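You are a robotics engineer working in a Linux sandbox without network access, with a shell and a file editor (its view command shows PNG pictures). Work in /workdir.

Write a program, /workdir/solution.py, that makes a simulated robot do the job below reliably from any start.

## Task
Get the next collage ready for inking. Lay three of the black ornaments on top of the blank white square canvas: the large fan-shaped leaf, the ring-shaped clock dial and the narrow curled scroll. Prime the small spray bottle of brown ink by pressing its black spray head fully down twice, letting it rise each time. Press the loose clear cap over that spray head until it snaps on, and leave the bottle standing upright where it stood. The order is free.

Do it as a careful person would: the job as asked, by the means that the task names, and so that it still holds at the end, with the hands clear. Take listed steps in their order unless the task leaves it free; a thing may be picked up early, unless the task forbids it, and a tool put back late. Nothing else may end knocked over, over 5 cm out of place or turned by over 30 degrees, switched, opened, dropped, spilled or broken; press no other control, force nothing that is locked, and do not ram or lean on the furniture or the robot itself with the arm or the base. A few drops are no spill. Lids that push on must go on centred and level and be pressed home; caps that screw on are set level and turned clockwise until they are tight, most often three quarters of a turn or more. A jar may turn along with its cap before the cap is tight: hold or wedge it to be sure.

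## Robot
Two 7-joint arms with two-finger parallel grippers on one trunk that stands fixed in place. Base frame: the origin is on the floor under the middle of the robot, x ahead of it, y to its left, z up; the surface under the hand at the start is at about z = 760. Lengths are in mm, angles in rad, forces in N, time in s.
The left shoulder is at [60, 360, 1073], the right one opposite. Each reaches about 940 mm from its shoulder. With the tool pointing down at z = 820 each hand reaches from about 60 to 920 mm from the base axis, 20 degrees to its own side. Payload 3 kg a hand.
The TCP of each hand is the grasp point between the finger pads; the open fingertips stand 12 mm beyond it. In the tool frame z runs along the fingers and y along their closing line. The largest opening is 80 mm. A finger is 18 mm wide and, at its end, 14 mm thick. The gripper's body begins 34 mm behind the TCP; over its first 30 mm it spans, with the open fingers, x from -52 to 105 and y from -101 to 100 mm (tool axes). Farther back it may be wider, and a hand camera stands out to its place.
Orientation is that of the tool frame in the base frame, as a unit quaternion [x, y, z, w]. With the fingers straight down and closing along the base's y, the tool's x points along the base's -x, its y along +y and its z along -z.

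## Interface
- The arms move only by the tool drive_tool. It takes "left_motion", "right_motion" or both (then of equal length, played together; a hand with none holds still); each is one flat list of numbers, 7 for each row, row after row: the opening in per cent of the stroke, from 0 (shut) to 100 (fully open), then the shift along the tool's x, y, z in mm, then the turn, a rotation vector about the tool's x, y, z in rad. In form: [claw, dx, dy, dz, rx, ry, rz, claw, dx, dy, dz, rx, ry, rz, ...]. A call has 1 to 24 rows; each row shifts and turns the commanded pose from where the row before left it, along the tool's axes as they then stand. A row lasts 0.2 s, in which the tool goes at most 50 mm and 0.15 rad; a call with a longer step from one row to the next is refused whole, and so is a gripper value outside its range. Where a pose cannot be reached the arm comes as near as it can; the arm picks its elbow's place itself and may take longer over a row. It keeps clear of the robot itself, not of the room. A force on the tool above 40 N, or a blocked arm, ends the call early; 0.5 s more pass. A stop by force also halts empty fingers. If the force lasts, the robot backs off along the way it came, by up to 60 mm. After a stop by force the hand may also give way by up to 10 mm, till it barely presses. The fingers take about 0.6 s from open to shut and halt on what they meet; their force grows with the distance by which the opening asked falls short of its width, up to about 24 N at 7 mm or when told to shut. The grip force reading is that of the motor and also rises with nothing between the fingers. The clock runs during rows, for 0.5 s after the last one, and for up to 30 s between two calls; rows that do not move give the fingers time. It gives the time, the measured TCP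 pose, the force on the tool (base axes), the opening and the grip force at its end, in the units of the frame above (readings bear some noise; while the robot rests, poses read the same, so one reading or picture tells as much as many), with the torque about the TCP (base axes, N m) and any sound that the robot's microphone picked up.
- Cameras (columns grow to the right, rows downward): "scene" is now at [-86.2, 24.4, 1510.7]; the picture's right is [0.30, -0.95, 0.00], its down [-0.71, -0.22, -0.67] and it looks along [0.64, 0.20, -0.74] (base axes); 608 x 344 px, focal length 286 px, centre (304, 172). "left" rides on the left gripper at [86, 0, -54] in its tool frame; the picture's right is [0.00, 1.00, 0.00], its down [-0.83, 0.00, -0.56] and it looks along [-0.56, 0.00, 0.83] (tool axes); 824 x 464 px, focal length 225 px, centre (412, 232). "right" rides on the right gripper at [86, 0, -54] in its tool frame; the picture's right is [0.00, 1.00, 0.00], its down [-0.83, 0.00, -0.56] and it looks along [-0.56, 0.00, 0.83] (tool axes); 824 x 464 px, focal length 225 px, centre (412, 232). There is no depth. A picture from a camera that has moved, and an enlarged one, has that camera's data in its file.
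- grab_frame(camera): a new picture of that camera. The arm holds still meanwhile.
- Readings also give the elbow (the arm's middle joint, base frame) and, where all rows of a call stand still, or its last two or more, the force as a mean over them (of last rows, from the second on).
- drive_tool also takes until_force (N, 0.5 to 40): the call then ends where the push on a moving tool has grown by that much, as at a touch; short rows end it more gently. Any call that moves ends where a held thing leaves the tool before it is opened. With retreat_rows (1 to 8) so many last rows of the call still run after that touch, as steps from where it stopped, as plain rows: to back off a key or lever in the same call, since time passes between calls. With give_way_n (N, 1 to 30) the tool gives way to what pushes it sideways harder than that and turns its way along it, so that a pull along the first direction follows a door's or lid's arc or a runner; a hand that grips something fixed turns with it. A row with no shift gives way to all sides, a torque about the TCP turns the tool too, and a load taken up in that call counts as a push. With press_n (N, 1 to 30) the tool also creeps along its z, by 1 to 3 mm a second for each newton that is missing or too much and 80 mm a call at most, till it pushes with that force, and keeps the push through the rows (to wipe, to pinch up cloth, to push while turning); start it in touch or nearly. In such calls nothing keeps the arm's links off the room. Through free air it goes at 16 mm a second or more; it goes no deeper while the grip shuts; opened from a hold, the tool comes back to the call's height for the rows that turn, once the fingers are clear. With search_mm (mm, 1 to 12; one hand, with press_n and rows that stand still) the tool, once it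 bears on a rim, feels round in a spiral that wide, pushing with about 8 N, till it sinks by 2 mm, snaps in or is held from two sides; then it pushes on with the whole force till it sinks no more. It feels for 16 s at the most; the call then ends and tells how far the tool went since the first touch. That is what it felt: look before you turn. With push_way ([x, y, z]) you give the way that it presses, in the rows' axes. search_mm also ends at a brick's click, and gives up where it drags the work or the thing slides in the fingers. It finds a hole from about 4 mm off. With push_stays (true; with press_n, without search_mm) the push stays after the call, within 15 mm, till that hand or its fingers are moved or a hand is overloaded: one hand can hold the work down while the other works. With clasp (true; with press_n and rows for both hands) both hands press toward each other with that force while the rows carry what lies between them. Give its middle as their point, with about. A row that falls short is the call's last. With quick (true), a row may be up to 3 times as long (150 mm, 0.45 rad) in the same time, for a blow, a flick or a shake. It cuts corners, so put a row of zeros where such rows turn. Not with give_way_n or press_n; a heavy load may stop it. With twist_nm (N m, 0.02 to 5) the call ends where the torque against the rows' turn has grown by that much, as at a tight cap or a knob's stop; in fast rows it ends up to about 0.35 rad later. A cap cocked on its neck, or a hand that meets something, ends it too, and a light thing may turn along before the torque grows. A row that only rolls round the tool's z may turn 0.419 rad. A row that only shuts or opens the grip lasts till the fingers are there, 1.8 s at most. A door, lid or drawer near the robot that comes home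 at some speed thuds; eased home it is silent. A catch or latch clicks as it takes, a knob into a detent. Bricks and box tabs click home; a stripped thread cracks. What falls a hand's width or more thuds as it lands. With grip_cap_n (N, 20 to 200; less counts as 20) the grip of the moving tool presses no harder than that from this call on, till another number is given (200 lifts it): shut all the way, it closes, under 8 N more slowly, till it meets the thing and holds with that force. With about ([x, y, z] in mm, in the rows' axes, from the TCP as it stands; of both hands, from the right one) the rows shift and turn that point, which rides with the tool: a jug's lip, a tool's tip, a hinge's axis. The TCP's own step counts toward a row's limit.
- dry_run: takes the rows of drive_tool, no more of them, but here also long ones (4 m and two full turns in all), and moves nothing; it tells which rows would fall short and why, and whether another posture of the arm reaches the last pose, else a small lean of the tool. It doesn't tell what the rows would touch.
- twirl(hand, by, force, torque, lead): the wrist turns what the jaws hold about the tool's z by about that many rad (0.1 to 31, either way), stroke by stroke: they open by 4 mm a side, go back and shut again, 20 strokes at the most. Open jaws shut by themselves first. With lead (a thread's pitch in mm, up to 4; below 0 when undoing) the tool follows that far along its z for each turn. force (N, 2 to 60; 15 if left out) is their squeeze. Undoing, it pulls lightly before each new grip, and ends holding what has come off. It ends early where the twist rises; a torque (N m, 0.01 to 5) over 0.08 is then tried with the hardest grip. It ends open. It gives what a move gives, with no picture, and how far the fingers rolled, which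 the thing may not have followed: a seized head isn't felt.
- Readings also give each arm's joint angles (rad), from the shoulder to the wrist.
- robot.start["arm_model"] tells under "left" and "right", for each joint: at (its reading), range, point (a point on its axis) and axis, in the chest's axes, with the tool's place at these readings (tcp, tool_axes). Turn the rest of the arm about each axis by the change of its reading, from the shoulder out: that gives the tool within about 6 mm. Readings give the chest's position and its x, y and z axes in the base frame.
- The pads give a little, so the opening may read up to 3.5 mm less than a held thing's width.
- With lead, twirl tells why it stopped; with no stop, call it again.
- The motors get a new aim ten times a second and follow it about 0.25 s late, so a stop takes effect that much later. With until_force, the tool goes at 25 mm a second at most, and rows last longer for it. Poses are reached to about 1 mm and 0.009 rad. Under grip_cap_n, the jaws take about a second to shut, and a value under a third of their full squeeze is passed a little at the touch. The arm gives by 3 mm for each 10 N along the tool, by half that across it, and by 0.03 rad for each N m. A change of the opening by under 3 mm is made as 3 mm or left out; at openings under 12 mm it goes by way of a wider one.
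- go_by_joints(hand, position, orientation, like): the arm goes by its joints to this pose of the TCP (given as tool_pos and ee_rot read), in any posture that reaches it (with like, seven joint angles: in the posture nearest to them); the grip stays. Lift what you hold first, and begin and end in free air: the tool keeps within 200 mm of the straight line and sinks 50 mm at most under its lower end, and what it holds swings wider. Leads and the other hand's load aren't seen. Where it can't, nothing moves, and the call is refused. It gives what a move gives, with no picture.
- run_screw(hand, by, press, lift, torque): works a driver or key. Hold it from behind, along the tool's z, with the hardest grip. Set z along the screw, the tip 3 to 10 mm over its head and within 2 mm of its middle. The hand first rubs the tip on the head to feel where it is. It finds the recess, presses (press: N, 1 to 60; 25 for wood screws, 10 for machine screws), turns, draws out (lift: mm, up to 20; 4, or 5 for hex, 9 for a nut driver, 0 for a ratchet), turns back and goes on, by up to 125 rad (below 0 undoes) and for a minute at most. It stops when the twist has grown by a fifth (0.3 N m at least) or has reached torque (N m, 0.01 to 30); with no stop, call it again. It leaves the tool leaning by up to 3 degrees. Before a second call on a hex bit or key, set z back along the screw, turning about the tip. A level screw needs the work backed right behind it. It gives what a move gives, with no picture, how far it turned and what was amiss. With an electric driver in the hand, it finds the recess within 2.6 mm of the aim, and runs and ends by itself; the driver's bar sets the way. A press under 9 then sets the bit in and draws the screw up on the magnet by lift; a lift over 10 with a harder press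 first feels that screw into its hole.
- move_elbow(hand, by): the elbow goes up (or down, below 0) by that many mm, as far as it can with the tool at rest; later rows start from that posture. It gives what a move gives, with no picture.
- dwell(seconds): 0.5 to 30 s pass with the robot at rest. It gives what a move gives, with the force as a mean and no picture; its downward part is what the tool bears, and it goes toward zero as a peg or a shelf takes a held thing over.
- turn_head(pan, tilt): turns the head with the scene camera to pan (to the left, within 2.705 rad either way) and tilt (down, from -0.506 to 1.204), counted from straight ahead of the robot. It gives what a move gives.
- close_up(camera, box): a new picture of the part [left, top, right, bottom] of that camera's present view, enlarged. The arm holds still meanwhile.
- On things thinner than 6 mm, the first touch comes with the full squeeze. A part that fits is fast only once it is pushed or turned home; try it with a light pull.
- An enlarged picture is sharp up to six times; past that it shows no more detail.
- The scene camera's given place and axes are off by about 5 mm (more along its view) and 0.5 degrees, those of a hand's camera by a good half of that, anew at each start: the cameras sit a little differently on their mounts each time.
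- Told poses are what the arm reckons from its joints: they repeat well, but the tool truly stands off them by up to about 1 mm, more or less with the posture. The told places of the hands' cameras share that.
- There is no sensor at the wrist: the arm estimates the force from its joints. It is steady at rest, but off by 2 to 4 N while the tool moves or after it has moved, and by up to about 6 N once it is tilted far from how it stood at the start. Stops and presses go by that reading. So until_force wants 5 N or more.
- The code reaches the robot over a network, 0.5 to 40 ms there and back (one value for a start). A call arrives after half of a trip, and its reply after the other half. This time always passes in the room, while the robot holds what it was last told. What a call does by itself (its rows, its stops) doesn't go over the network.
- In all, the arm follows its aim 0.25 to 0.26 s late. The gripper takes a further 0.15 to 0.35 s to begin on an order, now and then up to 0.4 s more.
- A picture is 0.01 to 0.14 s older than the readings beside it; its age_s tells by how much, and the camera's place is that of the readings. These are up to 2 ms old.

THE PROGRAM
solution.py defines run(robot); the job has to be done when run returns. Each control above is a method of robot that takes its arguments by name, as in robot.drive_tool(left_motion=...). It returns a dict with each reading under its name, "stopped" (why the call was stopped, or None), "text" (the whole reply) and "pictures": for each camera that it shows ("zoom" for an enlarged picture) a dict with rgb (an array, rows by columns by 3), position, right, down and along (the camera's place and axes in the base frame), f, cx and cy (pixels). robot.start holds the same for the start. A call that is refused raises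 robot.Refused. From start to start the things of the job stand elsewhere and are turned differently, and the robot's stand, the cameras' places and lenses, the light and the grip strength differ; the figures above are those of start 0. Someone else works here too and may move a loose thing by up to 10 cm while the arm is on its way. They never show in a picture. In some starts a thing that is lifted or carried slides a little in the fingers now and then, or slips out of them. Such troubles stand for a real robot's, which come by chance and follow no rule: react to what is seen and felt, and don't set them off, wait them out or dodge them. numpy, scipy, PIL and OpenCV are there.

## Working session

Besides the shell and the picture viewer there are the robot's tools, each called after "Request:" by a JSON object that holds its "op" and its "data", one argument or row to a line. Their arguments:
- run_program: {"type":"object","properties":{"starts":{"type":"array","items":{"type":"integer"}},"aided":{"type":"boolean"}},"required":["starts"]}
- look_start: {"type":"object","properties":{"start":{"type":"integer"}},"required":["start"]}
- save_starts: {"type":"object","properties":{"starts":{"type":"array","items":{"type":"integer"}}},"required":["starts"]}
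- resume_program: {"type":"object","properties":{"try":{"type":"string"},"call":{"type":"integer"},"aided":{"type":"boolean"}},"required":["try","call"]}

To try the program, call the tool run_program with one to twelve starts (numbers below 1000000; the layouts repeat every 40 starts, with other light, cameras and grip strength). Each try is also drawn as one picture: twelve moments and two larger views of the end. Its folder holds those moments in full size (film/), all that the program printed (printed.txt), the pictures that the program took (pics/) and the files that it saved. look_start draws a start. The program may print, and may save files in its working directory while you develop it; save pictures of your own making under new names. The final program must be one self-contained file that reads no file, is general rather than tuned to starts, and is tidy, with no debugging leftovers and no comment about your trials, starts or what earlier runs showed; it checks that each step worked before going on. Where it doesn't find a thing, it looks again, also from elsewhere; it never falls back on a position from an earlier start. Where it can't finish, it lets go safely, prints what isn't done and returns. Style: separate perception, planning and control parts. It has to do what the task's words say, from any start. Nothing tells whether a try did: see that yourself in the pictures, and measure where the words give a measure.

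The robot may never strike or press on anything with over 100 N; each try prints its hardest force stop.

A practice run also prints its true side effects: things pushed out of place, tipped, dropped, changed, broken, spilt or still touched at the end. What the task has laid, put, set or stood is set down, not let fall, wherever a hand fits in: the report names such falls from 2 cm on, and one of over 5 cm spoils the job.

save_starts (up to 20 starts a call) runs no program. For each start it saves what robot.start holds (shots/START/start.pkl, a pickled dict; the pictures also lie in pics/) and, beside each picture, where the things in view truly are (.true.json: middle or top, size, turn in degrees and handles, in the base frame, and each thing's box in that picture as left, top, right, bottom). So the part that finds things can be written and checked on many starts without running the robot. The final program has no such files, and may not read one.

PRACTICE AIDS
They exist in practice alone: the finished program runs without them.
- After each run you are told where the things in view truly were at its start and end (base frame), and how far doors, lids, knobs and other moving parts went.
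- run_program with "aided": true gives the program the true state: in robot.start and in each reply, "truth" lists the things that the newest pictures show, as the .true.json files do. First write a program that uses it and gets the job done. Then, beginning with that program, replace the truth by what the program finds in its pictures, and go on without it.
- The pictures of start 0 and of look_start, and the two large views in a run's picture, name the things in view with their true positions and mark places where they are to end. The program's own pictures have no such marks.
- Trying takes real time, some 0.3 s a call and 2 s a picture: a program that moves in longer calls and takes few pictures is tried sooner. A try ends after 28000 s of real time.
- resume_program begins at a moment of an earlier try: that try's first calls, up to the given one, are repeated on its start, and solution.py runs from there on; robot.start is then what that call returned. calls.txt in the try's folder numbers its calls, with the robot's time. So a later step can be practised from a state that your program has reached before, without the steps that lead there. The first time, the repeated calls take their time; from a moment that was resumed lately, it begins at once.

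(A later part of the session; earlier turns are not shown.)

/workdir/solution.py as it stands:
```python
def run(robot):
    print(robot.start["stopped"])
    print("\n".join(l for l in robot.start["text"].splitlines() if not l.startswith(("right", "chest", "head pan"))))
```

Request:
{"op": "resume_program", "data": {
  "try": "053_start38",
  "call": 204
}}

```text
start 38: the program ran to its end; ended at 300 s after 0 calls; force stops 0; side effects: leaf ornament is still touched; picture: runs/058_start38/film.png
truly, at the start (base frame, mm): acanthus leaf ornament middle [682.0, 122.0, 764.0], turned -90.0 degrees; blank canvas middle [356.0, 207.0, 768.0], turned 157.0 degrees; clock dial ornament middle [580.0, 199.0, 763.0], turned 8.0 degrees; scroll ornament middle [700.0, 42.0, 763.0], turned -90.0 degrees; brown ink mister spray head middle [420.0, -70.0, 859.0], slid to -0.0 (shut 0.0, open 5.0); brown ink mister pump collar middle [420.0, -70.0, 806.0], turned -90.0 degrees; teal ink mister spray head middle [580.0, -380.0, 859.0], slid to -0.0 (shut 0.0, open 5.0); teal ink mister clear overcap middle [580.0, -380.0, 856.0], turned -90.0 degrees; brown ink mister clear overcap middle [390.0, -170.0, 775.0], turned -90.0 degrees; teal ink mister pump collar middle [580.0, -380.0, 806.0], turned -90.0 degrees; brown ink mister middle [420.0, -70.0, 797.0], turned -90.0 degrees; teal ink mister middle [580.0, -380.0, 797.0], turned -90.0 degrees; filigree diamond ornament middle [650.0, -210.0, 762.0], turned -90.0 degrees; paper violet middle [558.0, 342.0, 789.0], turned -90.0 degrees; keyhole ornament middle [650.0, -150.0, 763.0], turned -90.0 degrees; paper violet middle [616.0, 328.0, 789.0], turned -90.0 degrees
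truly, at the end (base frame, mm): acanthus leaf ornament middle [304.0, 191.0, 798.0], turned -170.0 degrees; blank canvas middle [356.0, 207.0, 768.0], turned 157.0 degrees; clock dial ornament middle [403.0, 225.0, 778.0], turned 9.0 degrees; scroll ornament middle [701.0, 42.0, 763.0], turned -90.0 degrees; brown ink mister spray head middle [416.0, -72.0, 859.0], slid to -0.0 (shut 0.0, open 5.0); brown ink mister pump collar middle [416.0, -72.0, 806.0], turned -90.0 degrees; brown ink mister middle [416.0, -72.0, 797.0], turned -90.0 degrees; brown ink mister clear overcap middle [416.0, -72.0, 856.0], turned -90.0 degrees; paper violet middle [558.0, 342.0, 789.0], turned -90.0 degrees; paper violet middle [556.0, 398.0, 789.0], turned -90.0 degrees; paper violet middle [616.0, 328.0, 789.0], turned -90.0 degrees; paper violet middle [593.0, 371.0, 789.0], turned -90.0 degrees; trinket dish middle [593.0, 371.0, 782.0], turned -90.0 degrees; pressed sisal pad middle [593.0, 371.0, 774.0], turned -90.0 degrees; paper violet middle [604.0, 416.0, 789.0], turned -90.0 degrees; paper violet middle [639.0, 376.0, 789.0], turned -90.0 degrees
truly, parts that move: brown ink mister spray head slides from 0 (shut) to 5 (open) mm: -0 at the start, -0 to 5 on the way, -0 at the end; teal ink mister spray head slides from 0 (shut) to 5 (open) mm: -0 at the start, -0 to -0 on the way, -0 at the end; water mister spray head slides from 0 (shut) to 5 (open) mm: -0 at the start, -0 to -0 on the way, -0 at the end
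stopped in row 1 (left hand): the arm was blocked (arm near the robot's body); the commanded pose is now the measured one
time_s: 300.5
left_tool_pos: [310.9, 192.5, 808.6]
left_ee_rot: [0.966, 0.259, -0.001, 0.001]
left_ft_force: [-1.0, -0.5, -1.2]
left_ft_torque: [0.0, -0.12, -0.04]
left_width: 62.3
left_gripper_force: 31.2
left_joint angles: [-0.73, 0.072, 1.171, 2.991, -0.475, 0.136, -1.705]
left_elbow: [151.1, 340.0, 1386.0]
left joints allow a turn about the tool's z of: [0.0, -4.014]
stops so far: 1
stopped in row 1 (left hand): the arm was blocked (arm near the robot's body); the commanded pose is now the measured one
```

Request:
{"op": "resume_program", "data": {
  "try": "053_start36",
  "call": 196
}}

```text
start 36: the program ran to its end; ended at 296 s after 0 calls; force stops 0; side effects: leaf ornament was dropped, not set down; acanthus leaf ornament was let fall 5 cm into its place; picture: runs/059_start36/film.png
truly, at the start (base frame, mm): acanthus leaf ornament middle [682.0, 122.0, 764.0], turned -90.0 degrees; blank canvas middle [348.0, 120.0, 768.0], turned 35.0 degrees; clock dial ornament middle [623.0, 33.0, 763.0], turned 138.0 degrees; scroll ornament middle [700.0, 42.0, 763.0], turned -90.0 degrees; brown ink mister spray head middle [420.0, -70.0, 859.0], slid to -0.0 (shut 0.0, open 5.0); brown ink mister pump collar middle [420.0, -70.0, 806.0], turned -90.0 degrees; teal ink mister spray head middle [580.0, -380.0, 859.0], slid to -0.0 (shut 0.0, open 5.0); teal ink mister clear overcap middle [580.0, -380.0, 856.0], turned -90.0 degrees; teal ink mister pump collar middle [580.0, -380.0, 806.0], turned -90.0 degrees; teal ink mister middle [580.0, -380.0, 797.0], turned -90.0 degrees; paper violet middle [616.0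, 328.0, 789.0], turned -90.0 degrees; paper violet middle [639.0, 376.0, 789.0], turned -90.0 degrees; paper violet middle [558.0, 342.0, 789.0], turned -90.0 degrees; paper violet middle [593.0, 371.0, 789.0], turned -90.0 degrees; trinket dish middle [593.0, 371.0, 782.0], turned -90.0 degrees; pressed sisal pad middle [593.0, 371.0, 774.0], turned -90.0 degrees
truly, at the end (base frame, mm): acanthus leaf ornament middle [656.0, 120.0, 764.0], turned -110.0 degrees; blank canvas middle [348.0, 120.0, 768.0], turned 35.0 degrees; clock dial ornament middle [399.0, 112.0, 778.0], turned 140.0 degrees; scroll ornament middle [701.0, 43.0, 763.0], turned -91.0 degrees; brown ink mister pump collar middle [419.0, -72.0, 806.0], turned -90.0 degrees; paint-stained paper sheet middle [686.0, 81.0, 762.0], its own corners [[535.0, 182.0, 761.0], [540.0, -28.0, 761.0], [827.0, -15.0, 778.0], [832.0, 190.0, 765.0]], 100% lying open; silicone craft mat middle [725.0, -10.0, 760.0], turned -90.0 degrees; water mister middle [789.0, 53.0, 776.0], turned 22.0 degrees; stout mushroom cut-out middle [709.0, 269.0, 761.0], turned -90.0 degrees; tall mushroom cut-out middle [734.0, 274.0, 761.0], turned -90.0 degrees; water mister pump collar middle [793.0, 44.0, 776.0], turned 22.0 degrees; paper violet middle [616.0, 328.0, 789.0], turned -90.0 degrees; tiny paper flower middle [761.0, 275.0, 763.0], turned -90.0 degrees; water mister clear overcap middle [811.0, -2.0, 775.0], turned 22.0 degrees; water mister spray head middle [812.0, -4.0, 775.0], slid to -0.0 (shut 0.0, open 5.0); paper violet middle [558.0, 342.0, 789.0], turned -90.0 degrees
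truly, parts that move: brown ink mister spray head slides from 0 (shut) to 5 (open) mm: -0 at the start, -0 to 5 on the way, -0 at the end; teal ink mister spray head slides from 0 (shut) to 5 (open) mm: -0 at the start, -0 to -0 on the way, -0 at the end; water mister spray head slides from 0 (shut) to 5 (open) mm: -0 at the start, -0 to -0 on the way, -0 at the end
stopped in row 4 (left hand): the held thing left the tool; the commanded pose is now the measured one
time_s: 295.5
left_tool_pos: [612.1, 109.1, 838.9]
left_ee_rot: [0.702, 0.712, 0.002, -0.001]
left_ft_force: [-2.3, 2.7, -0.4]
left_ft_torque: [-0.2, -0.31, -0.01]
left_width: 56.8
left_gripper_force: 0.0
left_joint angles: [-0.206, 0.635, 0.654, 1.976, -0.585, 0.724, -0.75]
left_elbow: [305.0, 360.1, 1288.1]
left joints allow a turn about the tool's z of: [3.142, -3.84]
stopped in row 4 (left hand): the held thing left the tool; the commanded pose is now the measured one
```

```bash
cd /workdir && cp final_run053.py solution.py && for d in runs/053_* runs/054_*; do cmp solution.py $d/solution.py || echo DIFF $d; done; python -m py_compile solution.py && python -c "import solution; print(solution.run)"; wc -l solution.py; head -30 solution.py; echo ...; grep -nE "open\(|pickle|truth|imwrite|\.save\(|np\.load|DEV|TODO|time\.sleep" solution.py; grep -niE "#.*(trial|start [0-9]|earlier run|tried|debug)" solution.py; grep -n "print(" solution.py; grep -nE "^# " solution.py | head -30; awk '/    def slide_on/,/^class BottleJob/' solution.py
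```

```text
<function run at 0x7f100009db20>
1723 solution.py
"""Lays three ornaments on the canvas, primes the brown spray bottle and snaps its cap on."""

from collections import namedtuple
from contextlib import suppress
from functools import partial

import cv2
import numpy as np
from scipy import ndimage
from scipy.optimize import least_squares, minimize
from scipy.spatial.transform import Rotation

# ======================================================================
# Geometry (mm, rad, N; base frame unless said otherwise)
# ======================================================================

TABLE_Z = 760.0
WORK_AREA = np.array([170.0, -620.0]), np.array([960.0, 620.0])
CLEAR_Z = TABLE_Z + 170.0                           # with the TCP this high, the hand passes over everything

COLLAR_Z, COLLAR_RADIUS = TABLE_Z + 76.0, 13.2      # the widest black part of the bottle
SPIGOT_Z, SPIGOT_LENGTH = TABLE_Z + 88.0, 7.0       # the part that the cap slides onto
HEAD_Z, HEAD_RADIUS, HEAD_TRAVEL = TABLE_Z + 104.0, 7.2, 5.0
BOTTLE_RADIUS = 15.0
CAP_HEIGHT, CAP_RADIUS = 31.0, 11.2
CAP_TOP_Z = TABLE_Z + CAP_HEIGHT - 1.0

TOOL_DOWN = np.diag([-1.0, 1.0, -1.0])
SIGNS = {"left": 1.0, "right": -1.0}
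SHOULDERS = {side: np.array([60.0, sign * 360.0, 1073.0]) for side, sign in SIGNS.items()}
...
406:def footprint(view, z, step):
417:    patch = footprint(view, z, 0.6)
654:    patch = footprint(view, COLLAR_Z, 0.8)
663:    patch = footprint(view, CAP_TOP_Z, 0.7)
1723:            print(f"Not done: {step} ({trouble})")
13:# ======================================================================
14:# Geometry (mm, rad, N; base frame unless said otherwise)
15:# ======================================================================
191:# ======================================================================
192:# Perception
193:# ======================================================================
699:# ======================================================================
700:# Planning
701:# ======================================================================
969:# ======================================================================
970:# Control
971:# ======================================================================
    def slide_on(self):
        self.pass_over_head()
        self.find_spigot()
        for count in range(12):
            self.arm.go(self.pose_at(-3.0), pace=2.0, rest=1)
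            self.sight()
            with suppress(Trouble):
                self.hook(self.TILT * (-1) ** count)
            if self.depth > 2.0:
                return
            if not self.arm.holds:
                break
        raise Trouble("the cap does not go onto the bottle")


class BottleJob:
```

View /workdir/v/b.png

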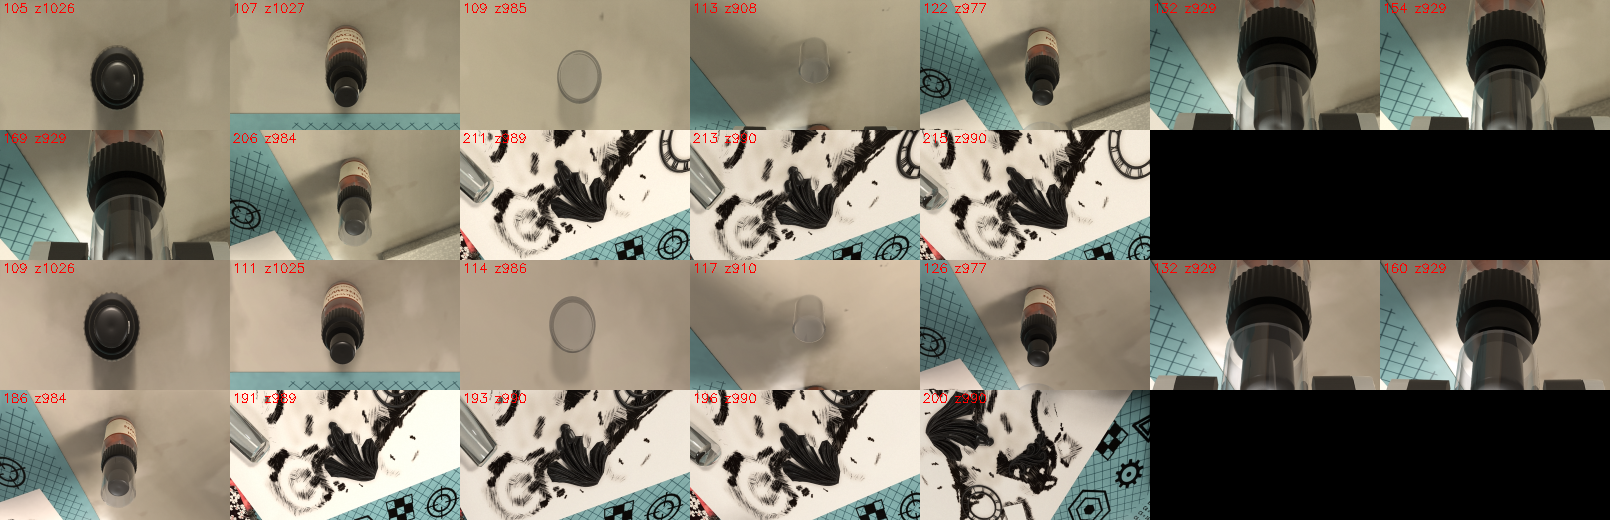

